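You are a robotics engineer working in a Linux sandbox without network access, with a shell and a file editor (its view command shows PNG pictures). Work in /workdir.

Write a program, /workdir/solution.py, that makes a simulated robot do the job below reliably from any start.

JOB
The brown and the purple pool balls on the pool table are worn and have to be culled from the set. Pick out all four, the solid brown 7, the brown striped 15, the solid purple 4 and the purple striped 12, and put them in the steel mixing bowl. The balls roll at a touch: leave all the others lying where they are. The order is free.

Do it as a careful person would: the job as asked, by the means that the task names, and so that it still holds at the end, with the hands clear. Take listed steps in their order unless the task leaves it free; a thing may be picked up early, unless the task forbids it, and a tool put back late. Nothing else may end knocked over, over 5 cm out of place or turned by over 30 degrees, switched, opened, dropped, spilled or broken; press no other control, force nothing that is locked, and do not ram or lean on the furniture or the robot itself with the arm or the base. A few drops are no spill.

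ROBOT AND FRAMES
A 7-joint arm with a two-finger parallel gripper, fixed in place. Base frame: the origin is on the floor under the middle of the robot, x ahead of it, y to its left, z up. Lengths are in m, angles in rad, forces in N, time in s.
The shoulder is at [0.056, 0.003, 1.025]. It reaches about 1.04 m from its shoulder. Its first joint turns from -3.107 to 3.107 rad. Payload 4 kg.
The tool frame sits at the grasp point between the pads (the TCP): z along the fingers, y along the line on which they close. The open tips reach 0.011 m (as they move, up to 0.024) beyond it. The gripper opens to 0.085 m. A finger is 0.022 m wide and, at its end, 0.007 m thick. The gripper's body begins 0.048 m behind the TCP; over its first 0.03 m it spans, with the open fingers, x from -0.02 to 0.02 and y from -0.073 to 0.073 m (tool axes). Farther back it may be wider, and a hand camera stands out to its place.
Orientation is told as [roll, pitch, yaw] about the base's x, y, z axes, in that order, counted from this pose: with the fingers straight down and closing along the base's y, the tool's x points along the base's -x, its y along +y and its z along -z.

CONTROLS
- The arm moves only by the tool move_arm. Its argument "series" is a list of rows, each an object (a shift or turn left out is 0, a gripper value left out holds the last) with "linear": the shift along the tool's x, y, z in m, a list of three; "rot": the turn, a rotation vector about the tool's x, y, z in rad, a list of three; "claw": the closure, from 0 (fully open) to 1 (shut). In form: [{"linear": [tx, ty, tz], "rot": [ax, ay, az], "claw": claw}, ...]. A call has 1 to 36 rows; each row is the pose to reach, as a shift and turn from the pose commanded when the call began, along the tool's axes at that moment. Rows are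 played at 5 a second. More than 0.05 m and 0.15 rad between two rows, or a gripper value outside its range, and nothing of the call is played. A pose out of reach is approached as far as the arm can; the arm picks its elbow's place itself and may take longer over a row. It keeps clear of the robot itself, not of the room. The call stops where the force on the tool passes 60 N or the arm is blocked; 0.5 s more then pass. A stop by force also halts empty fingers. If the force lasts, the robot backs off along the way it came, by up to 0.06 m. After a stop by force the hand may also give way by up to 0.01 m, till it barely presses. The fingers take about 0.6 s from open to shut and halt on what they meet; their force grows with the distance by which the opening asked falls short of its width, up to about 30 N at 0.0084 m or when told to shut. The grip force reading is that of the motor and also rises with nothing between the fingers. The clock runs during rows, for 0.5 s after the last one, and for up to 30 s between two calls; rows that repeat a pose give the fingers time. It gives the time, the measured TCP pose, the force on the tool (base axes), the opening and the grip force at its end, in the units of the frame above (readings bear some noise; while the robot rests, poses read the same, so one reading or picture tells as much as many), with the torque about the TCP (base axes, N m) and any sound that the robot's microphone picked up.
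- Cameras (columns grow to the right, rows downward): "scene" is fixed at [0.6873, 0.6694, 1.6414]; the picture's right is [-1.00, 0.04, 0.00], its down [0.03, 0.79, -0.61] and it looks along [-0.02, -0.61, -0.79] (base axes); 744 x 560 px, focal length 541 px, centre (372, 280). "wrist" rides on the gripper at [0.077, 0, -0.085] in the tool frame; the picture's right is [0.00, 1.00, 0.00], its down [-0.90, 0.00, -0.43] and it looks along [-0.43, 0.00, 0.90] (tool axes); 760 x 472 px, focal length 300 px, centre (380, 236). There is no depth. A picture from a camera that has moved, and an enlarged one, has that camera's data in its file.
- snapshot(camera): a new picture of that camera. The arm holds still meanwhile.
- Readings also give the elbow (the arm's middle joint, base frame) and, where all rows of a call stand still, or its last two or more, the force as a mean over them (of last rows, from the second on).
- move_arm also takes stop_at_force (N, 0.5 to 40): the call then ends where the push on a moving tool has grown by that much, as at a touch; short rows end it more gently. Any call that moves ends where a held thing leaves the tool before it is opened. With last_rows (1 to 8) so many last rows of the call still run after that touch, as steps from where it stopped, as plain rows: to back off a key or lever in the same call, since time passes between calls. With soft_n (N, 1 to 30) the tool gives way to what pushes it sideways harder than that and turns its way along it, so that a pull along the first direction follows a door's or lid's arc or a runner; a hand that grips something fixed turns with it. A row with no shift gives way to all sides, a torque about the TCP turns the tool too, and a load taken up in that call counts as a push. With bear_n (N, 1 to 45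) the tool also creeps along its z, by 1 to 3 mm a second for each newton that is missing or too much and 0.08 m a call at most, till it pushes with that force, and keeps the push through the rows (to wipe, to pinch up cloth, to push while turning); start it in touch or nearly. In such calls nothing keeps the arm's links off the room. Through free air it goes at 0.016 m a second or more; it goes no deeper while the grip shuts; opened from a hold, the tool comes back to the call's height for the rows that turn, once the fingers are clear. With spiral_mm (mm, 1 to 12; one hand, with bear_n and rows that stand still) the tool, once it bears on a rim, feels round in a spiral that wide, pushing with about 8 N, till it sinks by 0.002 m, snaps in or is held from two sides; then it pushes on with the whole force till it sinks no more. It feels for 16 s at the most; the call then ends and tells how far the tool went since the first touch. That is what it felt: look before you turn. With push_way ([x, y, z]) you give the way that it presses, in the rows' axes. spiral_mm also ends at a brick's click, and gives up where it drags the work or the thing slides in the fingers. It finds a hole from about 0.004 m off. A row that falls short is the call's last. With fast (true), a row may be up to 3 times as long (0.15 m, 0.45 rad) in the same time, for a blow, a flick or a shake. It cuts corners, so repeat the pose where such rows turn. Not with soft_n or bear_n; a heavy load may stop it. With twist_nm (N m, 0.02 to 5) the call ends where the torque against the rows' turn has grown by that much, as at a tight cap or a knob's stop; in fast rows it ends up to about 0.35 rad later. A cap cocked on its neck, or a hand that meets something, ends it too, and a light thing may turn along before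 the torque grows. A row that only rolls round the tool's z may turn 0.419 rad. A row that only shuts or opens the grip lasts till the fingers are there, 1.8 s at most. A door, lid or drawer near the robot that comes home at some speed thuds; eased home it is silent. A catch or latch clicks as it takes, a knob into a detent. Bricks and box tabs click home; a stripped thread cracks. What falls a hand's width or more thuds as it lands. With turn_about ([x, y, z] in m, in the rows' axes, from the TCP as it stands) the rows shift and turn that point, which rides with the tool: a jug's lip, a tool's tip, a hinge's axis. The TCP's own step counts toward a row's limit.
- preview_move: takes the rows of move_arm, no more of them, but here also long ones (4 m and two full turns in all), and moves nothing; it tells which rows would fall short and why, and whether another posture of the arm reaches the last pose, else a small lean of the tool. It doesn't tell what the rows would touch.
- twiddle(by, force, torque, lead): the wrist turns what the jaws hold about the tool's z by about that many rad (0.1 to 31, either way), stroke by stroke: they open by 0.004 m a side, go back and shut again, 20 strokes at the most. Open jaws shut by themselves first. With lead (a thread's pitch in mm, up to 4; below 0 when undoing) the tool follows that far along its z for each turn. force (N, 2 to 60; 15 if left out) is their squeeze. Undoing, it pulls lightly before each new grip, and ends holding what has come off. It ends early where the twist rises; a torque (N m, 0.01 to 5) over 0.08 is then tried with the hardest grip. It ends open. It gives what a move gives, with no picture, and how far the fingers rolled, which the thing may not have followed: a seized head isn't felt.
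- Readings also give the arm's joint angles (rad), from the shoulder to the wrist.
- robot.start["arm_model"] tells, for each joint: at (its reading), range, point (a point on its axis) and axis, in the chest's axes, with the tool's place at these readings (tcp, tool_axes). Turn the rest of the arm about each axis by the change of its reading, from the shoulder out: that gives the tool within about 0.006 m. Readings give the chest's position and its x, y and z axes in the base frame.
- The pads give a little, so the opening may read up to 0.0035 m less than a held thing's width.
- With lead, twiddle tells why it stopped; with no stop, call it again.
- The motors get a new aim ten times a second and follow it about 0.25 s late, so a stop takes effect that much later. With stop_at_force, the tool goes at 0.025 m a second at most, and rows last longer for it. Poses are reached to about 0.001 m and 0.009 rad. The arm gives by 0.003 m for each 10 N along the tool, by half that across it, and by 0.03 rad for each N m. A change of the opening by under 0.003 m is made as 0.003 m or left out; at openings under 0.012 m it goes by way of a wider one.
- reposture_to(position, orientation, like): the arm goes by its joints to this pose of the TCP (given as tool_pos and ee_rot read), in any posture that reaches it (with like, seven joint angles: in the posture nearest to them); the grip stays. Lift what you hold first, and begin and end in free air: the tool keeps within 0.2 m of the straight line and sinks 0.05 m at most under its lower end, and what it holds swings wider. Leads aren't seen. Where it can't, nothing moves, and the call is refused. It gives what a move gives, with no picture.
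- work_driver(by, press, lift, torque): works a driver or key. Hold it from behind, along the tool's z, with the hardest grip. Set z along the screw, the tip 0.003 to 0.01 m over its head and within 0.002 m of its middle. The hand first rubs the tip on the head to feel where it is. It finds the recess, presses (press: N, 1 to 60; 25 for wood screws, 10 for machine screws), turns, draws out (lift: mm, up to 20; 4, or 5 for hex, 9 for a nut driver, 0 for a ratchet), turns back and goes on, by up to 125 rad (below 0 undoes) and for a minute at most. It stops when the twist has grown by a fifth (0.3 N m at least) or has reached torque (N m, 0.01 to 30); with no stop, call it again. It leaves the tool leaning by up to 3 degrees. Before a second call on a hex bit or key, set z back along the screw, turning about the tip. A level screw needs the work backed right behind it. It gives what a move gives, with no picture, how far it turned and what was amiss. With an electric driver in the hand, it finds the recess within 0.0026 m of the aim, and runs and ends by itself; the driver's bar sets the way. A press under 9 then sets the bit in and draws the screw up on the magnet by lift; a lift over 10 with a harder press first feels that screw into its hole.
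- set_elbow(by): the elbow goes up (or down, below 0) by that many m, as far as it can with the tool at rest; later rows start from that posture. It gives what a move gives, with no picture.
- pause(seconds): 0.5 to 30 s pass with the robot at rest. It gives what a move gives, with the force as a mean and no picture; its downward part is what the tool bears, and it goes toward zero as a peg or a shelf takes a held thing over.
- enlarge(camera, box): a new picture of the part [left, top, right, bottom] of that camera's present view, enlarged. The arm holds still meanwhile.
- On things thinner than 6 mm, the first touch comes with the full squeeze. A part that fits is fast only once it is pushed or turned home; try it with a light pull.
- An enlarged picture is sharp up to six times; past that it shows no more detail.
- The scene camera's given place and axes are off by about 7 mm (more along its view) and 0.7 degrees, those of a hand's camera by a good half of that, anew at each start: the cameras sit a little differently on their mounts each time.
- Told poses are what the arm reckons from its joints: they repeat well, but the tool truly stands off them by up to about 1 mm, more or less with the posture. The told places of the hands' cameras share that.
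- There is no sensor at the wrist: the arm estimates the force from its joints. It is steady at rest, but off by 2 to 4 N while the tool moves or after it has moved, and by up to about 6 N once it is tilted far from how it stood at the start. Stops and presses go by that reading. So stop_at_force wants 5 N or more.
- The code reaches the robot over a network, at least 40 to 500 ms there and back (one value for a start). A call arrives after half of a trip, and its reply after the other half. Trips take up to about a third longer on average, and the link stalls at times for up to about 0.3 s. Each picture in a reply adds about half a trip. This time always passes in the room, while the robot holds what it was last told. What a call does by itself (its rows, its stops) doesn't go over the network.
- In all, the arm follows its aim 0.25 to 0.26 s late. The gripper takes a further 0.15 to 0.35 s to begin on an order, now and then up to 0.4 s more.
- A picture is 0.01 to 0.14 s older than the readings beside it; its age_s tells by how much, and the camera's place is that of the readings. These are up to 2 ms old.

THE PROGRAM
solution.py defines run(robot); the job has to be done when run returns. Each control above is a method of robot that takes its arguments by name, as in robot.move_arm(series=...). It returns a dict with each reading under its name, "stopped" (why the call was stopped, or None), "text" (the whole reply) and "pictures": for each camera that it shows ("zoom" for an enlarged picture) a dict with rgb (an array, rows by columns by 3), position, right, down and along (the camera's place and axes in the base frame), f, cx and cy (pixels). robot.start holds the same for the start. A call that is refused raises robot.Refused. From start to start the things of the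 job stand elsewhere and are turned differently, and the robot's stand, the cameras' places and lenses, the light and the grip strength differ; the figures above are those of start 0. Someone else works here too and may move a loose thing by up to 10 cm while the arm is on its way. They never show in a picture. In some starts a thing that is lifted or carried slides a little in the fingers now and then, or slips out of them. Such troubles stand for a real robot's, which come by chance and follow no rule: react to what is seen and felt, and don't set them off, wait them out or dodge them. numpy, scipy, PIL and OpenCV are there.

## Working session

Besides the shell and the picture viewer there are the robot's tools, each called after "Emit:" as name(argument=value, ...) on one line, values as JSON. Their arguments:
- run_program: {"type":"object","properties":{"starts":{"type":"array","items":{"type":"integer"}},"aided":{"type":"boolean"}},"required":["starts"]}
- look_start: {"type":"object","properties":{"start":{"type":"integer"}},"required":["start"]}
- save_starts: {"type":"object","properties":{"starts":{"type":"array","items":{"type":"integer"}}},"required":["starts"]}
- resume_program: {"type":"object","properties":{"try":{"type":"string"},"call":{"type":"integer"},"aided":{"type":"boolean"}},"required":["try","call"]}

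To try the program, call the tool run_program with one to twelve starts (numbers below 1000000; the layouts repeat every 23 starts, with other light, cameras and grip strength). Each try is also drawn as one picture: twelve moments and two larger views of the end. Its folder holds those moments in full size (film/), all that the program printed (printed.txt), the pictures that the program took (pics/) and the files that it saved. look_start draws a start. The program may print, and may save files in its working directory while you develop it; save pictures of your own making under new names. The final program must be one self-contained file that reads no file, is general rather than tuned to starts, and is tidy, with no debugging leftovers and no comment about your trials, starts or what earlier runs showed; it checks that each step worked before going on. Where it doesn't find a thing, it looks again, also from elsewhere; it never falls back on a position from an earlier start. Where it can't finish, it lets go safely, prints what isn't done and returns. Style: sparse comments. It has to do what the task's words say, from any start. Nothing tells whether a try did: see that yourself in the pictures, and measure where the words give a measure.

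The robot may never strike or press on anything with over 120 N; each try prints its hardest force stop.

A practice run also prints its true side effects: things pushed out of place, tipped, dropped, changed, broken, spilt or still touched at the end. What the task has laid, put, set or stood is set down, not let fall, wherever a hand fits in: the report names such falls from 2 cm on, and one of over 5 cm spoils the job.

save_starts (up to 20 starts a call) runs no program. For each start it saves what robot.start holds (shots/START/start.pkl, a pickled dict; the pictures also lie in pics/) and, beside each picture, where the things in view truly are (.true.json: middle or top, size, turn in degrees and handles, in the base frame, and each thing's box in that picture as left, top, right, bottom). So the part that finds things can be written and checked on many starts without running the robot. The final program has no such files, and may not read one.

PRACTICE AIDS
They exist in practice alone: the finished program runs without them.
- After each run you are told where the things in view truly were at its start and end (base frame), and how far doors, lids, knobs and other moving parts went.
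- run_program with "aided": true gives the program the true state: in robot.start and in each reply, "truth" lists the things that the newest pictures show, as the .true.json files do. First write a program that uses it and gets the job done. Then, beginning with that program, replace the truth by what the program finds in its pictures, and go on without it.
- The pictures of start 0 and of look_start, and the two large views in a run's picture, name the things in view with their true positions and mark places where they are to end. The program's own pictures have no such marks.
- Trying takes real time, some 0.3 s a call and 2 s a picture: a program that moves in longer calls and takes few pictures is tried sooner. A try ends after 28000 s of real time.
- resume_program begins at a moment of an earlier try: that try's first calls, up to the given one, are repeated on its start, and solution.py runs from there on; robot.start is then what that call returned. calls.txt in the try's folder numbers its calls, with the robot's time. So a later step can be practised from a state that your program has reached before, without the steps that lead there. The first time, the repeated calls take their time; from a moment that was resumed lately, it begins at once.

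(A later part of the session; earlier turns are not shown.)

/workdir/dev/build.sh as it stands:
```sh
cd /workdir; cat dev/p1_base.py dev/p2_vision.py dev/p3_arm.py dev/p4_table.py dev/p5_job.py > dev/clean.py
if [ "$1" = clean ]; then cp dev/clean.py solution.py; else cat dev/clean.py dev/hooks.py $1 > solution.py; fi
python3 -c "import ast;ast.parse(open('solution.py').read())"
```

```bash
cd /workdir; cat dev/p3_arm.py dev/p4_table.py
```

```text
class Trouble(Exception):
    pass


class Arm:
    """Moves in base coordinates; `at` and `axes` are measured, `aim` is the pose last commanded."""

    def __init__(self, robot):
        self.robot = robot
        self.bias = np.zeros(3)
        self.note(robot.start)
        self.aim = self.at, self.axes
        model = robot.start["arm_model"]
        joints = np.array(model["point"]) @ np.array(robot.start["chest axes"]) + robot.start["chest position"]
        self.shoulder = np.array([*joints[0, :2], joints[1, 2]])
        self.hand_length = np.linalg.norm(np.subtract(model["tcp"], model["point"][5]))
        self.reach = 0.728

    def note(self, reply):
        self.at = reply["tool_pos"] + self.bias
        self.axes = Rotation.from_euler("xyz", reply["ee_rot"]).as_matrix() @ FINGERS_DOWN
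        self.opening = reply["gripper_width"]
        self.elbow = np.array(reply["elbow"])

    def anchor(self, at):
        """Count further moves from where a picture shows the tool to be."""
        self.bias = self.bias + at - self.at
        self.at, self.aim = at, (at, self.aim[1])

    def heading(self, point):
        return np.arctan2(point[1] - self.shoulder[1], point[0] - self.shoulder[0])

    def wrist(self, at, axes):
        return at - self.hand_length * axes[..., 2]

    def overreach(self, at, axes):
        return np.linalg.norm(self.wrist(at, axes) - self.shoulder, axis=-1) - self.reach

    def within_reach(self, at, axes):
        excess = max(0.0, self.overreach(at, axes))
        return at - excess * unit(self.wrist(at, axes) - self.shoulder), axes

    def shifted(self, by):
        return self.within_reach(self.aim[0] + by, self.aim[1])

    def raised(self, pose, height):
        return self.within_reach(np.append(pose[0][:2], max(pose[0][2], height)), pose[1])

    def steps(self, poses, stride):
        steps, (at, axes) = [], self.aim
        for to, to_axes in poses:
            spin = Rotation.from_matrix(axes.T @ to_axes).as_rotvec()
            count = int(max(np.linalg.norm(to - at) / stride, np.linalg.norm(spin) / 0.12)) + 1
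            steps += [(at + (to - at) * k / count, axes @ turn(spin * k / count)) for k in range(1, count + 1)]
            at, axes = to, to_axes
        return steps

    def posture(self, at, axes):
        """Go to a pose by the joints, with the elbow up."""
        angles = Rotation.from_matrix(axes @ FINGERS_DOWN).as_euler("xyz")
        like = [-float(self.heading(at)), 0.4, 0, 1.2, 0, 1.0, 0]
        self.note(self.robot.reposture_to(position=(at - self.bias).tolist(), orientation=angles.tolist(), like=like))
        self.aim = self.at, self.axes

    def move(self, *poses, speed=0.2, opening=None, settle=1, **options):
        """Go through the poses in straight lines; returns why it stopped early, or None."""
        steps = self.steps(poses, 0.2 * speed)
        steps += steps[-1:] * settle
        grip = {} if opening is None else {"claw": float(np.clip(1 - opening / FULL_OPEN, 0, 1))}
        for first in range(0, len(steps), 36):
            at, axes = self.aim
            chunk = steps[first:first + 36]
            rows = [{"linear": ((p - at) @ axes).tolist(),
                     "rot": Rotation.from_matrix(axes.T @ r).as_rotvec().tolist(), **grip} for p, r in chunk]
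            reply = self.robot.move_arm(series=rows, **options)
            self.note(reply)
            self.aim = chunk[-1]
            astray = (np.linalg.norm(self.at - self.aim[0]) > 0.005
                      or Rotation.from_matrix(self.axes.T @ self.aim[1]).magnitude() > 0.03)
            if reply["stopped"] or astray:
                self.aim = self.at, self.axes
                return reply["stopped"] or "fell short"
        return None

    def set_opening(self, opening, wait=3):
        self.move(self.aim, opening=opening, settle=wait)

    def pause(self, seconds):
        self.note(self.robot.pause(seconds=seconds))

    def keep_elbow_up(self):
        if self.elbow[2] < self.shoulder[2] + 0.06:
            self.note(self.robot.set_elbow(by=0.15))

    def sight(self, target, distance, heading, tilt, roll=0.0, above=0.1):
        """A pose within reach that has the target in the clear part of the wrist picture."""
        ahead = CAMERA_AXES @ unit(np.array([0, -above, 1]))
        for lean in np.arange(tilt, 1.3, 0.05):
            axes = hand_axes(heading, lean, roll)
            at = target - axes @ (CAMERA_AT + distance * ahead)
            if self.overreach(at, axes) < -0.01:
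                break
        return self.within_reach(at, axes)


class Ball:
    """A ball on the cloth; `proof` grows with each clear sight of it."""

    def __init__(self, at):
        self.at, self.weight, self.proof, self.votes = at.copy(), 0.0, 0.0, {}
        self.view, self.failed_grips = None, []

    def see(self, s):
        weight = (s.quality / s.pixel) ** 2
        old = 0.5 * self.weight if apart(s.at, self.at) < 0.002 + 3 * s.pixel / s.quality else 0.0
        self.at, self.weight = (old * self.at + weight * s.at) / (old + weight), old + weight
        self.votes[s.colour] = self.votes.get(s.colour, 0.0) + s.certainty ** 2
        self.proof += s.quality ** 2
        self.view = s.view

    @property
    def colour(self):
        return max(self.votes, key=self.votes.get)


class Table:
    """What is known of the balls on the cloth and of the bowl."""

    def __init__(self):
        self.level = USUAL_CLOTH + BALL
        self.balls, self.bowl, self.cloth_tone = [], None, None

    @property
    def cloth(self):
        return self.level - BALL

    def match(self, sighting, within=0.02):
        ball = min(self.balls, key=lambda b: apart(b.at, sighting.at), default=None)
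        return ball if ball and apart(ball.at, sighting.at) < within else None

    def spot_bowl(self, view):
        level = self.cloth + RIM_HEIGHT
        if view.at[2] < level + 0.1:
            return False
        centre, backing = find_bowl(view, level, self.bowl)
        if backing < 0.58:
            return False
        self.bowl = centre
        self.balls = [b for b in self.balls if apart(b.at, centre) > 0.09]
        return True

    def bowl_shell(self, count=28):
        rows = [ring(self.bowl + (z - RIM_HEIGHT) * UP, [r + 0.007], count)[:, 0] for r, z in BOWL_WALL[2:]]
        return np.vstack(rows)

    def sightings(self, view):
        mask = view.hidden.copy()
        if self.bowl is not None and apart(self.bowl, view.at) < 0.75:
            view.hide(self.bowl_shell(), 3)
        found = find_balls(view, self.level, [b.at for b in self.balls])
        view.hidden = mask
        return found

    def balls_in_bowl(self, view):
        """Those on its floor come first, then any that lie higher."""
        balls = []
        for lift, least in ((0.004, 0.4), (0.018, 0.6), (0.032, 0.6), (0.046, 0.6)):
            for s in find_balls(view, self.level + lift, cloth=self.cloth_tone, within=self.bowl):
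                distinct = all(np.linalg.norm(s.bearing - o.bearing) > 1.1 * BALL / s.range for o in balls)
                if distinct and s.quality > (least if s.colour in WANTED else 0.85):
                    balls.append(s)
        return balls

    def register(self, view, found):
        """Take out the arm's own small error at this view, by the balls already known."""
        pairs = [(b, s) for s in found if (b := self.match(s, 0.008))]
        if not pairs:
            return found
        shift = least_squares(lambda d: np.concatenate([s.misses(b.at, view.at + d, view.axes) for b, s in pairs]
                                                       + [d / 0.003]), np.zeros(3), loss="cauchy", x_scale=0.001).x
        view.shift(shift)
        for s in found:
            ray = view.axes @ s.bearing
            s.at = view.at + ray * (self.level - view.at[2]) / ray[2]
        return found

    def absorb(self, view, found):
        fresh = []
        for s in found:
            ball = self.match(s)
            if ball is None:
                ball = Ball(s.at)
                self.balls.append(ball)
            ball.see(s)
            fresh.append(ball)
        self.balls = [b for b in self.balls if b in fresh or not self.gone(b, view, [s.at for s in found])]

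    def gone(self, ball, view, found):
        if any(apart(ball.at, c) < 1.7 * BALL for c in found):
            return True
        spots = view.outline(ball.at, [0.25, 0.5, 0.7], 24)
        free = view.shows(spots) & ~view.covered(spots, found)
        tone = view.sample(cv2.blur(view.tone, (5, 5)), spots)[free]
        return free.mean() > 0.7 and like_cloth(tone, cloth_tone(view)).mean() > 0.75

    def room(self, at, axes, hand, skip=None, held=None):
        """The least gap between the hand, or a ball held at `held`, and anything on the table."""
        gaps = [(axes[..., 2, :] @ hand.corners.T).min(-1) + at[..., 2] - self.cloth]
        middle = at.reshape(-1, 3).mean(0)
        span = apart(at, middle).max()
        balls = np.reshape([b.at for b in self.balls if b is not skip and apart(b.at, middle) < span + 0.3], (-1, 3))
        shell = self.bowl_shell() if self.bowl is not None else np.zeros((0, 3))
        shell = shell[apart(shell, middle) < span + 0.36]
        for points, radius in ((balls, BALL), (shell, 0.012)):
            if len(points):
                local = in_tool(points, at, axes)
                gaps.append(hand.distance(local).min(-1) - radius)
                if held is not None:
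                    gaps.append(np.linalg.norm(local - held, axis=-1).min(-1) - radius - BALL)
        return np.min(gaps, 0)

    def forearm_room(self, wrist, shoulder):
        if self.bowl is None:
            return np.ones(wrist.shape[:-1])
        off = ring(self.bowl, [RIM_RADIUS], 24)[:, 0] - shoulder
        line = (wrist - shoulder)[..., None, :]
        share = np.clip((off * line).sum(-1) / (line * line).sum(-1), 0, 1)
        return np.linalg.norm(off - share[..., None] * line, axis=-1).min(-1) - 0.065

    def free_space(self, spots, skip):
        """The gap between a ball at each of these spots and the nearest other thing."""
        others = np.reshape([b.at for b in self.balls if b is not skip], (-1, 3))
        gaps = np.min(apart(spots[..., None, :], others), -1, initial=1.0) - 2 * BALL
        return gaps if self.bowl is None else np.minimum(gaps, apart(spots, self.bowl) - 0.09 - BALL)

    def way_out(self, ball, shoulder):
        """A level shift that brings the ball into the open, or None where others hem it in."""
        ways = level_way(np.radians(np.arange(0, 360, 3)))
        options = []
        for length in (0.07, 0.1):
            path = ball.at + np.linspace(0.008, length, 12)[:, None, None] * ways
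            gaps = self.free_space(path, ball)
            further = apart(path[-1], shoulder) - apart(ball.at, shoulder)
            worth = np.minimum(gaps.min(0), 0.01) + 0.05 * np.minimum(gaps[-1], 0.06) - 0.01 * further
            k = worth.argmax()
            options.append((worth[k], gaps[:, k].min(), length * ways[k]))
        _, gap, shift = max(options, key=lambda option: option[0])
        return shift if gap > min(0.002, self.free_space(ball.at, ball)) else None

    def resting_height(self, spots, inside):
        """The height of the middle of a ball let down into the bowl at these spots."""
        r = np.linspace(0, BOWL_WALL[-1, 0], 120)
        lift = BALL ** 2 - (apart(spots, self.bowl)[..., None] - r) ** 2
        height = self.cloth + np.where(lift > 0, np.interp(r, *BOWL_WALL.T) + np.sqrt(np.abs(lift)), 0).max(-1)
        for other in inside:
            lift = (2 * BALL + 0.001) ** 2 - apart(spots, other) ** 2
            height = np.maximum(height, np.where(lift > 0, other[2] + np.sqrt(np.abs(lift)), 0))
        return height
```

```bash
cd /workdir; cat dev/p5_job.py; cat dev/hooks.py
```

```text
class Grasp:
    """A way to take a ball: the tool's axes and the seat, where the ball's middle lies in them.

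    A firm grasp has the ball deep between the pads. Where neighbours leave no room for that,
    the fingertips only pinch it, which is enough to draw it out just over the cloth.
    """

    def __init__(self, table, arm, ball, firm):
        self.firm = firm
        free = table.free_space(ball.at, ball) > 0.04
        shift = None if free and firm else table.way_out(ball, arm.shoulder)
        self.exit = 0.05 * UP if shift is None else shift + 0.004 * UP
        self.opening = 2 * BALL + (0.014 if free else 0.007)
        self.hand, shut = Hand(self.opening), Hand(2 * BALL)
        self.clear_height = table.level + BALL + 0.012
        ahead = arm.heading(ball.at)

        def poses(x):
            axes = hand_axes(ahead + x[:, 0], x[:, 1], x[:, 2])
            seat = np.column_stack([x[:, 3], np.zeros(len(x)), shut.tip - x[:, 4]])
            return ball.at - (axes @ seat[..., None])[..., 0], axes, seat

        def room(at, axes):
            way_in = [at - back * axes[..., 2] + up * UP for back, up in ((0, 0), (0.015, 0), (0.035, 0), (0.035, 0.015))]
            way_out = [at + length * unit(self.exit) for length in (0.002, 0.015, 0.03)]
            return np.min([table.room(np.array(way_in), axes[None], self.hand, ball).min(0),
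                           table.room(np.array(way_out), axes[None], shut, ball).min(0),
                           table.forearm_room(arm.wrist(at, axes), arm.shoulder)], 0)

        def score(x):
            at, axes, _ = poses(x)
            bite = x[:, 4] if firm else np.minimum(0.011 - np.abs(x[:, 3]), x[:, 4])
            worth = np.minimum(room(at, axes), 0.009 if firm else bite + 0.003) + 0.15 * bite
            worth -= 0.001 * (x[:, 0] ** 2 + x[:, 2] ** 2 + (x[:, 1] - 0.25) ** 2)
            for closing in ball.failed_grips:
                worth -= 0.004 * (np.abs(axes[..., 1] @ closing) > 0.9)
            return worth - 2 * np.maximum(0, arm.overreach(at, axes))

        swing, lean = (1.6, -0.5) if apart(ball.at, table.bowl) < 0.22 else (0.9, 0.0)
        seats = [(0.001, 0.014), (0.002, 0.018)] if firm else [(-0.009, 0.002), (0.009, 0.012)]
        best = optimise(score, [-swing, lean, -1.5, *seats[0]], [swing, 1.33, 1.5, *seats[1]], 16 if free else 30)
        at, axes, seat = poses(best[None])
        self.axes, self.seat = axes[0], seat[0]
        self.room = room(at, axes)[0] - 2 * max(0.0, arm.overreach(at, axes)[0] - 0.003)
        if shift is None and not firm:
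            self.room = -1.0

    def approach(self, centre):
        """Three poses: clear above all balls, just short of the ball, and round it."""
        at = centre - self.axes @ self.seat
        near = at - 0.035 * self.axes[:, 2]
        lowest = near[2] + (self.hand.corners @ self.axes[2]).min()
        return [(p, self.axes) for p in (near + max(0.015, self.clear_height - lowest) * UP, near, at)]


class Job:
    def __init__(self, robot):
        self.robot, self.arm, self.table = robot, Arm(robot), Table()
        self.mount = np.zeros(6)
        self.carried = self.seat = self.lifted_from = self.doubted_bowl = None
        self.in_bowl, self.bumps = [], []

    # Looking

    def picture(self):
        view = View(self.robot.snapshot(camera="wrist")["pictures"]["wrist"])
        self.prepare(view)
        return view

    def prepare(self, view):
        view.correct(self.mount)
        view.hidden[:] = 0
        at, axes = view.tool()
        for solid in Hand(self.arm.opening).solids[:12]:
            view.hide(at + solid @ axes.T, 4 if self.mount.any() else 16)
        if self.carried:
            self.find_seat(view)
            view.hide(view.outline(at + axes @ self.seat, [1.03])[:, 0], 3)

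    def find_seat(self, view):
        """Follow the carried ball if it has slid in the fingers."""
        at, axes = view.tool()
        shifts = [(x, 0, z) for x in (0, -0.006, 0.006, -0.012) for z in (0, 0.008, -0.005, 0.015)]
        best = max((Sighting(view, at + axes @ (self.seat + shift)) for shift in shifts), key=lambda s: s.support)
        if best.support > 0.7:
            self.seat = (best.by_size - at) @ axes * [1, 0, 1]

    def look(self):
        view = self.picture()
        self.table.spot_bowl(view)
        self.table.absorb(view, self.table.register(view, self.table.sightings(view)))
        self.arm.anchor(view.tool()[0])
        return view

    def look_from_afar(self):
        """Rough places of the coloured balls, from the fixed camera."""
        view = View(self.robot.snapshot(camera="scene")["pictures"]["scene"])
        if self.table.bowl is None:
            self.table.spot_bowl(view)
        return [s for s in self.table.sightings(view)
                if s.colour != "plain" and s.support > 0.6 and 0.35 < apart(s.at, self.arm.shoulder) < 1.2]

    def overview(self, heading):
        spot = np.append(self.arm.shoulder[:2], self.table.level) + 0.78 * level_way(heading)
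        return self.arm.sight(spot, 0.52, heading, 0.6)

    def close_view(self, spot):
        return self.arm.sight(spot, 0.36, self.arm.heading(spot), 0.85)

    def get_bearings(self):
        """Find the balls and view them from several sides, which also calibrates the hand camera."""
        arm, table = self.arm, self.table
        rough = [s.at for s in self.look_from_afar()]
        headings = [arm.heading(np.median(rough, 0))] if rough else []
        for heading in headings + [0.0, 0.7, -0.7, 1.4, -1.4]:
            try:
                arm.posture(*self.overview(heading))
            except self.robot.Refused:
                continue
            views = [self.picture()]
            self.fit_pads(views)
            table.spot_bowl(views[0])
            found = table.sightings(views[0])
            if len(found) >= 5:
                break
        else:
            raise Trouble("the pool balls were not found")
        table.absorb(views[0], found)
        middle = np.median([s.at for s in found], 0)
        heading = arm.heading(middle)
        middle -= 0.07 * level_way(heading)
        for distance, tilt, roll in ((0.36, 0.3, 1.2), (0.36, 0.3, -1.2), (0.3, 0.85, 0.0)):
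            self.travel(arm.sight(middle, distance, heading, tilt, roll))
            views.append(self.picture())
        for _ in range(2):
            self.fit_pads(views)
            self.adjust(views)
        self.fit_pads(views)
        table.spot_bowl(views[0])
        table.cloth_tone = cloth_tone(views[0])

    def fit_pads(self, views):
        grey = np.median([v.smooth.mean(-1) for v in views], 0)
        self.mount[:3] -= pad_offset(views[0], grey) @ CAMERA_AXES
        for view in views:
            self.prepare(view)

    def adjust(self, views):
        """Fit the camera's turn on its mount, the table's height and the balls' places to all views."""
        table, count = self.table, len(views)
        found = [table.sightings(view) for view in views]
        table.balls = []
        for view, sightings in zip(views, found):
            table.absorb(view, sightings)
        seen = [(k, table.balls.index(b), s) for k in range(count) for s in found[k] if (b := table.match(s, 0.012))]

        def misses(p):
            errors, places = p[4:4 + 3 * count].reshape(-1, 3), p[4 + 3 * count:].reshape(-1, 2)
            axes = [v.told_axes @ turn(p[:3]) for v in views]
            return np.concatenate([s.misses(np.append(places[b], p[3]), views[k].at + errors[k], axes[k])
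                                   for k, b, s in seen] + [p[:3] / 0.01, errors.ravel() / 0.001])

        first = np.concatenate([self.mount[3:], [table.level], np.zeros(3 * count)] + [b.at[:2] for b in table.balls])
        best = least_squares(misses, first, loss="soft_l1", x_scale=0.001, max_nfev=12).x
        self.mount[3:], table.level = best[:3], best[3]
        for ball, place in zip(table.balls, best[4 + 3 * count:].reshape(-1, 2)):
            ball.at = np.append(place, table.level)

    def missing(self):
        return [c for c, number in WANTED.items() for _ in range(number - self.in_bowl.count(c))]

    def targets(self):
        chosen = []
        for colour in WANTED:
            balls = [b for b in self.table.balls if b.colour == colour and b.proof > 0.15]
            chosen += sorted(balls, key=lambda b: -b.proof * b.votes[colour] ** 0.5)[:self.missing().count(colour)]
        return chosen

    def all_in_sight(self):
        return self.table.bowl is not None and (self.carried or len(self.targets()) >= len(self.missing()))

    def search(self):
        """Look for what is missing: where the fixed camera suggests, in the bowl, then all round."""
        arm, table = self.arm, self.table
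        self.travel(arm.raised(arm.aim, table.cloth + 0.2))
        hints = [s for s in self.look_from_afar() if s.colour in self.missing() and not self.carried]
        poses = [self.close_view(s.at) for s in hints if all(apart(s.at, b.at) > 0.05 for b in self.targets())]
        middle = arm.heading(np.median([b.at for b in table.balls], 0)) if table.balls else 0.0
        for pose in poses + [self.overview(middle + swing) for swing in (0, 0.5, 1.0, -0.5, -1.0)]:
            if self.all_in_sight():
                return
            self.travel(pose)
            self.look()
        if table.bowl is None:
            raise Trouble("the bowl was not found")
        self.look_into_bowl()

    def confirm(self, ball):
        """A close look at a ball that has only been glimpsed."""
        self.travel(self.close_view(ball.at))
        before = ball.proof
        self.look()
        ball.proof = max(1.0, ball.proof) if ball.proof > before + 0.4 else 0.0

    def look_into_bowl(self):
        """Count the balls in the bowl from over its near side; returns their middles."""
        arm, table, counts = self.arm, self.table, []
        for distance, tilt, roll in ((0.29, 0.33, 0), (0.29, 0.6, 0), (0.42, 0.4, 0), (0.3, 0.4, 0.7)):
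            floor = np.append(table.bowl[:2], table.level)
            self.travel(arm.sight(floor, distance, arm.heading(floor), tilt, roll, above=0.28))
            view = self.picture()
            if table.spot_bowl(view) and apart(table.bowl, floor) < 0.025:
                arm.anchor(view.tool()[0])
                counts.append(table.balls_in_bowl(view))
                if len(counts[-1]) >= len(self.in_bowl) and all(s.colour in WANTED for s in counts[-1]):
                    break
            else:
                counts = []
        if not counts:
            table.bowl = None
            raise Trouble("the bowl is not where it was")
        found = max(counts, key=lambda balls: (len(balls), sum(s.colour in WANTED for s in balls)))
        self.in_bowl = [s.colour for s in found]
        return [s.at for s in found]

    # Moving

    def check_hold(self):
        if self.carried and self.arm.opening < 2 * BALL - 0.009:
            colour, self.carried = self.carried.colour, None
            raise Trouble(f"the {colour} ball slipped out of the fingers")

    def go(self, *poses, **options):
        why = self.arm.move(*poses, **options)
        if why and self.carried:
            self.arm.pause(0.5)
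        self.check_hold()
        return why

    def route(self, goal, hand):
        """The lowest way to the goal that keeps well clear of everything."""
        arm, table, routes = self.arm, self.table, []
        for height in table.cloth + np.array([0, 0.12, 0.16, 0.19, 0.23, 0.28]):
            vias = [arm.raised(pose, height) for pose in (arm.aim, goal)]
            steps = [arm.within_reach(*p) for p in arm.steps(vias, 0.03)] + [goal]
            at, axes = (np.array(part) for part in zip(arm.aim, *arm.steps(steps, 0.015)))
            gaps = np.minimum(table.room(at, axes, hand, held=self.seat if self.carried else None),
                              table.forearm_room(arm.wrist(at, axes), arm.shoulder))
            way = np.append(0, np.cumsum(np.linalg.norm(np.diff(at, axis=0), axis=1)))
            needed = np.minimum(np.minimum(gaps[0] + 0.2 * way, gaps[-1] + 0.2 * (way[-1] - way)), 0.03)
            routes.append(((gaps - needed).min(), steps))
            if routes[-1][0] > -0.003:
                break
        return max(routes, key=lambda route: route[0])[1]

    def travel(self, goal, **options):
        arm, height = self.arm, self.table.cloth + 0.27
        hand = Hand(max(arm.opening, options.get("opening", 0), 2 * BALL))
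        if self.go(*self.route(goal, hand), **options):
            self.go(arm.raised(arm.aim, height))
            arm.posture(*arm.raised(goal, height))
            self.check_hold()
            if why := self.go(*self.route(goal, hand), **options):
                raise Trouble(f"the arm could not get there: {why}")
        arm.keep_elbow_up()

    # Taking a ball

    def choose(self):
        """The target that is safest to take next, and how."""
        table, arm, plans = self.table, self.arm, []

        def rank(ball):
            return len(ball.failed_grips), table.free_space(ball.at, ball) < 0.04, apart(ball.at, arm.shoulder)

        for ball in sorted(self.targets(), key=rank):
            for firm, enough in ((True, 0.006), (False, 0.004)):
                plans.append((ball, Grasp(table, arm, ball, firm)))
                if plans[-1][1].room > enough:
                    return plans[-1]
        ball, grasp = max(plans, key=lambda plan: plan[1].room)
        if grasp.room < 0.001:
            ball.proof = 0.5
            raise Trouble(f"the {ball.colour} ball cannot be reached without touching others")
        return ball, grasp

    def take(self, ball, grasp):
        arm, table, place = self.arm, self.table, ball.at.copy()
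        self.travel(arm.within_reach(*grasp.approach(place)[0]), opening=grasp.opening, settle=2)
        if self.look() is not ball.view:
            ball.proof = 0.0
            ball.failed_grips.append(grasp.axes[:, 1])
        if ball not in self.targets() or apart(ball.at, place) > 0.005:
            raise Trouble("the ball is not where it was")
        hover, near, around = grasp.approach(ball.at)
        path = np.array([at for at, _ in arm.steps([near, around], 0.005)])
        if table.room(path, grasp.axes[None], grasp.hand, ball).min() < min(grasp.room - 0.002, 0.004):
            raise Trouble("something is in the way of the fingers")
        try:
            if why := arm.move(near, around, speed=0.04, settle=2, stop_at_force=12):
                ball.failed_grips.append(grasp.axes[:, 1])
                raise Trouble(f"the reach for the ball stopped: {why}")
            self.close_on(ball, grasp)
        except Trouble:
            self.let_go(grasp.opening, near, arm.within_reach(*hover))
            raise
        self.carried, self.seat = ball, (ball.at - arm.at) @ arm.axes * [1, 0, 1]
        table.balls.remove(ball)

    def close_on(self, ball, grasp):
        arm, place = self.arm, ball.at.copy()
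        for _ in range(2):
            self.look()
            if ball not in self.targets() or apart(ball.at, place) > 0.006:
                raise Trouble("the ball is not where it was")
            around = grasp.approach(ball.at)[-1]
            if np.linalg.norm(arm.at - around[0]) < (0.0025 if grasp.firm else 0.0012):
                break
            arm.move(around, settle=2)
        arm.set_opening(2 * BALL - 0.002, wait=1)
        arm.set_opening(2 * BALL - 0.014)
        if not 2 * BALL - 0.007 < arm.opening < 2 * BALL + 0.004:
            ball.failed_grips.append(grasp.axes[:, 1])
            raise Trouble("the fingers did not close on the ball")

    def fetch(self):
        """Take a target out from among the others; a pinched one is set down again for a firm grasp."""
        ball, grasp = self.choose()
        self.take(ball, grasp)
        self.lifted_from = self.arm.shifted(grasp.exit * [1, 1, 0] + 0.02 * UP)
        self.bumps, self.doubted_bowl = [], None
        try:
            why = self.go(self.arm.shifted(grasp.exit[2] * UP), self.arm.shifted(grasp.exit), speed=0.05)
        except Trouble:
            self.let_go(grasp.opening, self.arm.shifted(-0.035 * grasp.axes[:, 2]))
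            raise
        if why or not grasp.firm:
            self.set_down()

    # Putting it down

    def let_go(self, opening, *retreat):
        self.carried = None
        self.arm.set_opening(opening)
        self.arm.move(*retreat, speed=0.08)

    def set_down(self):
        arm, table, ball = self.arm, self.table, self.carried
        self.picture()
        centre = arm.at + arm.axes @ self.seat
        self.go(arm.shifted((table.level - 0.0007 - centre[2]) * UP), speed=0.02, settle=2, stop_at_force=10)
        self.let_go(2 * BALL + 0.007, arm.shifted(-0.055 * arm.axes[:, 2]))
        ball.at, ball.weight, ball.failed_grips = np.append(centre[:2], table.level), 0.0, []
        table.balls.append(ball)
        self.look()

    def plan_release(self, inside):
        """The lowest spot in the bowl for the ball, by the wall and beside the others to leave room."""
        arm, table, hand = self.arm, self.table, Hand(2 * BALL + 0.007)
        ahead, rim = arm.heading(table.bowl), ring(table.bowl, [RIM_RADIUS - 0.003], 48)[:, 0]

        def poses(x):
            spot = table.bowl + x[:, :1] * level_way(x[:, 1])
            spot[:, 2] = table.resting_height(spot, inside) + x[:, 5]
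            return spot, hand_axes(ahead + x[:, 2], x[:, 3], x[:, 4])

        def score(x):
            spot, axes = poses(x)
            at = spot - axes @ self.seat
            corners = at[:, None] + hand.corners @ axes.transpose(0, 2, 1)
            wall = table.cloth + np.interp(apart(corners, table.bowl), *BOWL_WALL.T, right=0)
            room = np.min([0.7 * (corners[..., 2] - wall).min(1), hand.distance(in_tool(rim, at, axes)).min(1) - 0.008,
                           table.forearm_room(arm.wrist(at, axes), arm.shoulder)], 0)
            worth = 3 * np.minimum(room - 0.003, 0) - spot[:, 2] + 0.5 * np.minimum(x[:, 0], 0.0415)
            if len(inside):
                worth += np.minimum(hand.distance(in_tool(inside, at, axes)).min(1) - BALL - 0.001, 0)
                worth -= 0.2 * apart(spot[:, None], inside).min(1)
            worth += 0.001 * np.cos(x[:, 1] - ahead) - 0.001 * (x[:, 2] ** 2 + x[:, 4] ** 2 + (x[:, 3] - 0.3) ** 2)
            return worth - 3 * np.maximum(0, arm.overreach(at + 0.04 * UP, axes))

        best = optimise(score, [0, -4, -0.5, 0, -1.5, 0.003], [0.065, 4, 0.5, 0.9, 1.5, 0.008], 40)
        spot, axes = poses(best[None])
        return spot[0], axes[0]

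    def put_in_bowl(self):
        arm, table = self.arm, self.table
        spot, axes = self.plan_release(np.reshape(self.look_into_bowl() + self.bumps, (-1, 3)))
        over = arm.raised((spot - axes @ self.seat, axes), table.bowl[2] + 0.06)
        self.travel(over, speed=0.12)
        centre, shown, backed = fit_rim(self.picture(), table.bowl)
        rechecked = self.doubted_bowl is not None and apart(self.doubted_bowl, table.bowl) < 0.01
        if shown and not rechecked and (backed < 0.4 or apart(centre, table.bowl) > 0.012):
            self.doubted_bowl = table.bowl
            raise Trouble("the bowl may have been moved")
        at = spot - axes @ self.seat
        self.go(arm.within_reach(at + 0.045 * UP, axes), (at, axes), speed=0.04, stop_at_force=8)
        if arm.at[2] - at[2] > (0.012 if len(self.bumps) < 2 else 0.045):
            self.bumps.append(arm.at + axes @ self.seat - 2 * BALL * UP)
            self.go(over, speed=0.08)
            raise Trouble("the ball met something on its way into the bowl")
        self.in_bowl.append(self.carried.colour)
        self.let_go(2 * BALL + 0.007, arm.shifted(0.04 * UP), over)

    # The whole job

    def step(self):
        """Do the next thing that needs doing; true once all four are seen in the bowl."""
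        if self.table.cloth_tone is None:
            self.get_bearings()
        if not self.all_in_sight():
            self.search()
        doubtful = [b for b in self.targets() if b.proof < 1]
        if self.carried:
            self.put_in_bowl()
        elif doubtful:
            self.confirm(doubtful[0])
        elif self.targets():
            self.fetch()
        else:
            self.look_into_bowl()
            if self.missing():
                raise Trouble("not all four balls have been found")
            return True
        return False

    def work(self):
        troubles = 0
        for _ in range(60):
            try:
                if self.step():
                    return
            except (Trouble, self.robot.Refused) as trouble:
                troubles += 1
                print(f"Setback: {trouble}.")
                if troubles > 12:
                    return
                self.arm.pause(1.0)

    def withdraw(self):
        """Put a ball still held back on the cloth, and lift the hand clear."""
        try:
            if self.carried:
                self.travel(self.lifted_from)
                self.set_down()
        except (Trouble, self.robot.Refused) as trouble:
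            print(f"The ball in hand could not be put back: {trouble}.")
        self.arm.move(self.arm.raised(self.arm.aim, self.table.cloth + 0.3))


def run(robot):
    job = Job(robot)
    try:
        job.work()
    finally:
        job.withdraw()
    if job.missing():
        print(f"Not done. Balls not in the bowl: {', '.join(job.missing())}.")
    else:
        print("Done: both brown and both purple balls are in the bowl.")


# ---- development hooks ----
import pickle, time, traceback, builtins
_run = run
def run(robot):
    np.set_printoptions(precision=1, suppress=True, linewidth=200)
    out = open("trace.txt", "w"); LOG = []; st = {"t": 0, "n": 0, "truth": None}
    def say(*a): builtins.print(f"[{st['n']:3d} {st['t']:5.1f}]", *a, file=out, flush=True)
    class Spy:
        start = robot.start; Refused = robot.Refused
        def __getattr__(self, name):
            def call(**k):
                r = getattr(robot, name)(**k); st["n"] += 1; st["t"] = r.get("time", st["t"])
                if "wrist" in r.get("pictures", {}): st["pic"] = r["pictures"]["wrist"]
                if "truth" in r: st["truth"] = r["truth"]
                LOG.append((name, k, {a: b for a, b in r.items() if a != "pictures"}))
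                if r.get("stopped") or "sound" in r.get("text", "") or "heard" in r.get("text", ""):
                    say(name, "STOP", r.get("stopped"), [l for l in r["text"].split("\n") if "sound" in l or "heard" in l], r.get("tool_pos"), r.get("gripper_width"))
                if name in ("reposture_to", "set_elbow"): say(name)
                return r
            return call
    def wrap(cls, name, after):
        f = getattr(cls, name)
        def g(self, *a, **k):
            t0 = time.process_time()
            try: r = f(self, *a, **k)
            except Trouble as e:
                if not hasattr(e, "said"): e.said = 1; say("TROUBLE in", name, e)
                raise
            m = after(self, r, *a, **k)
            if m is not None: say(name, m, "cpu %.1f" % (time.process_time() - t0))
            return r
        setattr(cls, name, g)
    mm = lambda v: np.round(np.array(v) * 1000, 1)
    def ang(j, R):
        z = R[:, 2]; h = np.arctan2(z[1], z[0]); t = np.arccos(np.clip(-z[2], -1, 1)); r = Rotation.from_matrix(hand_axes(h, t).T @ R).as_rotvec()[2]
        return np.degrees([h, t, r]).round()
    first = {}
    def bear(j, r):
        first.update({id(b): (b, b.at.copy()) for b in j.table.balls})
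        return f"mount {mm(j.mount)} level {j.table.level:.4f} balls {len(j.table.balls)} {sorted(b.colour[:3] for b in j.table.balls)} bowl {mm(j.table.bowl) if j.table.bowl is not None else None}"
    wrap(Job, "get_bearings", bear)
    PICS = []
    def pic(j, v):
        import sys
        PICS.append(dict(call=st["n"], by=sys._getframe(2).f_code.co_name, opening=j.arm.opening, mount=j.mount.copy(), held=j.seat.copy() if j.carried else None,
                         level=j.table.level, bowl=None if j.table.bowl is None else j.table.bowl.copy(), cloth=j.table.cloth_tone, known=[(b.at.copy(), b.colour) for b in j.table.balls], truth=st["truth"],
                         pic={**st["pic"], "rgb": cv2.imencode(".png", np.ascontiguousarray(st["pic"]["rgb"]))[1]}))
    wrap(Job, "picture", pic)
    wrap(Job, "choose", lambda j, r: f"{r[0].colour} {mm(r[0].at[:2])} firm {r[1].firm} room {mm(r[1].room)} seat {mm(r[1].seat)} ang {ang(j, r[1].axes)} exit {mm(r[1].exit)}")
    wrap(Job, "take", lambda j, r, b, g: f"held {mm(j.seat)} err {mm(j.seat - g.seat)} w {j.arm.opening} q {[l[2] for l in LOG if 'joint angles' in l[2]][-1]['joint angles']}")
    wrap(Job, "find_seat", lambda j, r, v: f"held {mm(j.seat)} w {j.arm.opening}")
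    def looked(j, v):
        moved = [(b.colour, float(mm(apart(b.at, p)))) for b, p in first.values() if b in j.table.balls and b.colour not in WANTED and apart(b.at, p) > 0.002]
        return f"n {sum(b.view is v for b in j.table.balls)}/{len(j.table.balls)} bias {mm(j.arm.bias)} at {mm(j.arm.at)} moved {moved}"
    wrap(Job, "look", looked)
    wrap(Job, "look_into_bowl", lambda j, r: f"bowl {mm(j.table.bowl[:2])} " + str([(c[:3], mm(s - [*j.table.bowl[:2], j.table.cloth]).round().tolist()) for c, s in zip(j.in_bowl, r)]))
    wrap(Job, "plan_release", lambda j, r, ins: f"spot {mm(r[0] - [*j.table.bowl[:2], j.table.cloth])} ang {ang(j, r[1])}")
    wrap(Job, "confirm", lambda j, r, b: f"{b.colour} {mm(b.at)} proof {b.proof}")
    wrap(Job, "search", lambda j, r: "done")
    for n in ("put_in_bowl", "set_down", "fetch", "step"): wrap(Job, n, lambda j, r, *a, **k: None)
    wrap(Arm, "move", lambda a, r, *p, **k: f"{r} {mm(a.at - p[-1][0])}" if r else None)
    try: _run(Spy())
    finally: pickle.dump(LOG, open("log.pkl", "wb")); pickle.dump(PICS, open("pics.pkl", "wb"))
```

```bash
cd /workdir; bash dev/build.sh
```

```text
(no output)
```

Emit:
run_program(starts=[21,44,101,102,103,104,105,106,107,108,109,110], aided=true)

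```text
start 21: the program ran to its end; ended at 240 s after 92 calls; force stops 0; side effects: none; picture: runs/013_start21/film.png
truly, at the start (base frame, m): pool ball middle [0.683, -0.077, 0.799], turned 80.0 degrees; mixing bowl top [0.841, 0.295, 0.774], turned 157.0 degrees; pool ball middle [0.812, -0.265, 0.799], turned 139.0 degrees; pool ball middle [0.908, -0.109, 0.799], turned 67.0 degrees; pool ball middle [0.939, -0.056, 0.799], turned -50.0 degrees
truly, at the end (base frame, m): pool ball middle [0.883, 0.302, 0.803], turned 102.0 degrees; mixing bowl top [0.841, 0.295, 0.774], turned 157.0 degrees; pool ball middle [0.852, 0.254, 0.803], turned -133.0 degrees; pool ball middle [0.838, 0.338, 0.803], turned 33.0 degrees; pool ball middle [0.801, 0.294, 0.803], turned -36.0 degrees; steel mixing bowl middle [0.841, 0.295, 0.832], turned 157.0 degrees; pool ball middle [1.0, 0.05, 0.799], turned -37.0 degrees; pool ball middle [0.969, -0.003, 0.799], turned 50.0 degrees
Done: both brown and both purple balls are in the bowl.

start 44: the program ran to its end; ended at 279 s after 95 calls; force stops 0; side effects: pool ball was let fall 2 cm into its place; picture: runs/013_start44/film.png
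truly, at the start (base frame, m): pool ball middle [0.683, -0.077, 0.799], turned 80.0 degrees; mixing bowl top [0.841, 0.295, 0.774], turned 157.0 degrees; pool ball middle [0.812, -0.265, 0.799], turned 139.0 degrees; pool ball middle [0.908, -0.109, 0.799], turned 67.0 degrees; pool ball middle [0.939, -0.056, 0.799], turned -50.0 degrees
truly, at the end (base frame, m): pool ball middle [0.878, 0.316, 0.803], turned 124.0 degrees; mixing bowl top [0.841, 0.295, 0.774], turned 157.0 degrees; pool ball middle [0.855, 0.264, 0.803], turned -131.0 degrees; pool ball middle [0.824, 0.334, 0.803], turned 55.0 degrees; pool ball middle [0.8, 0.282, 0.803], turned -76.0 degrees; steel mixing bowl middle [0.841, 0.295, 0.832], turned 157.0 degrees; pool ball middle [1.0, 0.05, 0.799], turned -37.0 degrees; pool ball middle [0.969, -0.003, 0.799], turned 50.0 degrees
Done: both brown and both purple balls are in the bowl.

start 101: the program ran to its end; ended at 232 s after 92 calls; force stops 0; side effects: none; picture: runs/013_start101/film.png
truly, at the start (base frame, m): pool ball middle [0.753, 0.013, 0.799], turned 115.0 degrees; pool ball middle [0.843, -0.225, 0.799], turned -19.0 degrees; pool ball middle [1.008, -0.009, 0.799], turned 67.0 degrees; pool ball middle [1.039, 0.044, 0.799], turned -50.0 degrees
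truly, at the end (base frame, m): pool ball middle [0.762, 0.422, 0.803], turned 145.0 degrees; mixing bowl top [0.731, 0.393, 0.774], turned -100.0 degrees; pool ball middle [0.705, 0.427, 0.803], turned -34.0 degrees; pool ball middle [0.695, 0.37, 0.803], turned 102.0 degrees; pool ball middle [0.752, 0.366, 0.803], turned 53.0 degrees; steel mixing bowl middle [0.731, 0.393, 0.832], turned -100.0 degrees
Done: both brown and both purple balls are in the bowl.

start 102: the program ran to its end; ended at 217 s after 80 calls; force stops 0; side effects: none; picture: runs/013_start102/film.png
truly, at the start (base frame, m): pool ball middle [0.713, -0.014, 0.799], turned -28.0 degrees; mixing bowl top [0.748, 0.384, 0.774], turned -179.0 degrees; pool ball middle [0.848, -0.17, 0.799], turned -50.0 degrees; pool ball middle [0.908, -0.009, 0.799], turned 67.0 degrees; pool ball middle [0.939, 0.044, 0.799], turned -50.0 degrees
truly, at the end (base frame, m): pool ball middle [0.783, 0.404, 0.803], turned 0.0 degrees; mixing bowl top [0.748, 0.384, 0.774], turned -179.0 degrees; pool ball middle [0.727, 0.42, 0.803], turned -72.0 degrees; pool ball middle [0.772, 0.348, 0.803], turned 105.0 degrees; pool ball middle [0.714, 0.358, 0.803], turned -20.0 degrees; steel mixing bowl middle [0.748, 0.384, 0.832], turned -179.0 degrees
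Done: both brown and both purple balls are in the bowl.

start 103: the program ran to its end; ended at 233 s after 92 calls; force stops 0; side effects: none; picture: runs/013_start103/film.png
truly, at the start (base frame, m): pool ball middle [0.726, -0.08, 0.799], turned -8.0 degrees; mixing bowl top [0.837, 0.286, 0.774], turned 66.0 degrees; pool ball middle [0.865, -0.272, 0.799], turned -129.0 degrees; pool ball middle [0.958, -0.109, 0.799], turned 67.0 degrees; pool ball middle [0.989, -0.056, 0.799], turned -50.0 degrees
truly, at the end (base frame, m): pool ball middle [0.877, 0.3, 0.803], turned 22.0 degrees; mixing bowl top [0.837, 0.286, 0.774], turned 66.0 degrees; pool ball middle [0.855, 0.247, 0.803], turned -27.0 degrees; pool ball middle [0.828, 0.328, 0.803], turned 29.0 degrees; pool ball middle [0.8, 0.276, 0.803], turned -27.0 degrees; steel mixing bowl middle [0.837, 0.286, 0.832], turned 66.0 degrees
Done: both brown and both purple balls are in the bowl.

start 104: the program ran to its end; ended at 224 s after 80 calls; force stops 0; side effects: none; picture: runs/013_start104/film.png
truly, at the start (base frame, m): pool ball middle [0.694, 0.095, 0.799], turned -169.0 degrees; mixing bowl top [0.651, 0.468, 0.774], turned -83.0 degrees; pool ball middle [0.83, -0.057, 0.799], turned 30.0 degrees; pool ball middle [0.909, 0.091, 0.799], turned 67.0 degrees; pool ball middle [0.939, 0.144, 0.799], turned -50.0 degrees
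truly, at the end (base frame, m): pool ball middle [0.684, 0.495, 0.803], turned -139.0 degrees; mixing bowl top [0.651, 0.468, 0.774], turned -83.0 degrees; pool ball middle [0.627, 0.503, 0.803], turned -3.0 degrees; pool ball middle [0.615, 0.446, 0.803], turned 67.0 degrees; pool ball middle [0.679, 0.436, 0.803], turned 55.0 degrees; steel mixing bowl middle [0.651, 0.468, 0.832], turned -83.0 degrees
Done: both brown and both purple balls are in the bowl.

start 105: the program ran to its end; ended at 236 s after 92 calls; force stops 0; side effects: none; picture: runs/013_start105/film.png
truly, at the start (base frame, m): pool ball middle [0.589, 0.434, 0.799], turned 3.0 degrees; pool ball middle [0.821, 0.403, 0.799], turned -81.0 degrees; pool ball middle [0.79, 0.636, 0.799], turned 112.0 degrees; pool ball middle [0.774, 0.695, 0.799], turned -5.0 degrees
truly, at the end (base frame, m): pool ball middle [0.348, 0.765, 0.803], turned 28.0 degrees; mixing bowl top [0.331, 0.726, 0.774], turned -37.0 degrees; pool ball middle [0.293, 0.744, 0.803], turned -107.0 degrees; pool ball middle [0.371, 0.712, 0.803], turned -147.0 degrees; pool ball middle [0.313, 0.691, 0.803], turned 6.0 degrees; steel mixing bowl middle [0.331, 0.726, 0.832], turned -37.0 degrees
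Done: both brown and both purple balls are in the bowl.

start 106: the program ran to its end; ended at 277 s after 92 calls; force stops 0; side effects: none; picture: runs/013_start106/film.png
truly, at the start (base frame, m): pool ball middle [0.72, 0.017, 0.799], turned -158.0 degrees; mixing bowl top [0.672, 0.285, 0.774], turned -64.0 degrees; pool ball middle [0.825, -0.096, 0.799], turned 163.0 degrees; pool ball middle [1.008, -0.009, 0.799], turned 67.0 degrees; pool ball middle [1.039, 0.044, 0.799], turned -50.0 degrees
truly, at the end (base frame, m): pool ball middle [0.709, 0.303, 0.803], turned -135.0 degrees; mixing bowl top [0.672, 0.285, 0.774], turned -64.0 degrees; pool ball middle [0.652, 0.322, 0.803], turned 123.0 degrees; pool ball middle [0.691, 0.247, 0.803], turned 163.0 degrees; pool ball middle [0.635, 0.264, 0.803], turned -30.0 degrees; steel mixing bowl middle [0.672, 0.285, 0.832], turned -64.0 degrees
Done: both brown and both purple balls are in the bowl.

start 107: the program ran to its end; ended at 230 s after 92 calls; force stops 0; side effects: none; picture: runs/013_start107/film.png
truly, at the start (base frame, m): pool ball middle [0.397, -0.586, 0.799], turned 140.0 degrees; pool ball middle [0.378, -0.749, 0.799], turned 28.0 degrees; pool ball middle [0.565, -0.79, 0.799], turned 22.0 degrees; pool ball middle [0.625, -0.774, 0.799], turned -95.0 degrees; steel mixing bowl middle [0.692, -0.261, 0.832], turned -49.0 degrees
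truly, at the end (base frame, m): pool ball middle [0.726, -0.287, 0.803], turned -172.0 degrees; mixing bowl top [0.692, -0.261, 0.774], turned -49.0 degrees; pool ball middle [0.719, -0.229, 0.803], turned -22.0 degrees; pool ball middle [0.668, -0.293, 0.803], turned 130.0 degrees; pool ball middle [0.66, -0.236, 0.803], turned -77.0 degrees; steel mixing bowl middle [0.692, -0.261, 0.832], turned -49.0 degrees
Done: both brown and both purple balls are in the bowl.

start 108: the program ran to its end; ended at 230 s after 92 calls; force stops 0; side effects: none; picture: runs/013_start108/film.png
truly, at the start (base frame, m): pool ball middle [0.749, -0.036, 0.799], turned -60.0 degrees; pool ball middle [0.85, -0.166, 0.799], turned 98.0 degrees; pool ball middle [0.958, -0.009, 0.799], turned 67.0 degrees; pool ball middle [0.989, 0.044, 0.799], turned -50.0 degrees
truly, at the end (base frame, m): pool ball middle [0.658, 0.298, 0.803], turned -36.0 degrees; mixing bowl top [0.627, 0.269, 0.774], turned 148.0 degrees; pool ball middle [0.659, 0.241, 0.803], turned -157.0 degrees; pool ball middle [0.602, 0.304, 0.803], turned 21.0 degrees; pool ball middle [0.6, 0.243, 0.803], turned -13.0 degrees; steel mixing bowl middle [0.627, 0.269, 0.832], turned 148.0 degrees
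Done: both brown and both purple balls are in the bowl.

start 109: the program ran to its end; ended at 232 s after 80 calls; force stops 0; side effects: none; picture: runs/013_start109/film.png
truly, at the start (base frame, m): pool ball middle [0.702, -0.052, 0.799], turned -167.0 degrees; mixing bowl top [0.705, 0.283, 0.774], turned -63.0 degrees; pool ball middle [0.779, -0.152, 0.799], turned -98.0 degrees; pool ball middle [0.836, -0.022, 0.799], turned -90.0 degrees; pool ball middle [0.939, -0.006, 0.799], turned -50.0 degrees
truly, at the end (base frame, m): pool ball middle [0.741, 0.307, 0.803], turned -143.0 degrees; mixing bowl top [0.705, 0.283, 0.774], turned -63.0 degrees; pool ball middle [0.733, 0.25, 0.803], turned 0.0 degrees; pool ball middle [0.685, 0.321, 0.803], turned -134.0 degrees; pool ball middle [0.677, 0.265, 0.803], turned -27.0 degrees; steel mixing bowl middle [0.705, 0.283, 0.832], turned -63.0 degrees
Done: both brown and both purple balls are in the bowl.

start 110: the program ran to its end; ended at 251 s after 97 calls; force stops 0; side effects: none; picture: runs/013_start110/film.png
truly, at the start (base frame, m): pool ball middle [0.65, 0.354, 0.799], turned 178.0 degrees; mixing bowl top [0.481, 0.581, 0.774], turned 135.0 degrees; pool ball middle [0.849, 0.25, 0.799], turned 111.0 degrees; pool ball middle [0.79, 0.495, 0.799], turned 112.0 degrees; pool ball middle [0.774, 0.554, 0.799], turned -5.0 degrees
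truly, at the end (base frame, m): pool ball middle [0.509, 0.602, 0.803], turned -170.0 degrees; mixing bowl top [0.476, 0.576, 0.774], turned 127.0 degrees; pool ball middle [0.451, 0.611, 0.803], turned 64.0 degrees; pool ball middle [0.445, 0.553, 0.803], turned 124.0 degrees; pool ball middle [0.503, 0.542, 0.803], turned 76.0 degrees; steel mixing bowl middle [0.476, 0.576, 0.832], turned 127.0 degrees; pool ball middle [0.758, 0.613, 0.799], turned 95.0 degrees
Setback: the bowl may have been moved.
Done: both brown and both purple balls are in the bowl.
```

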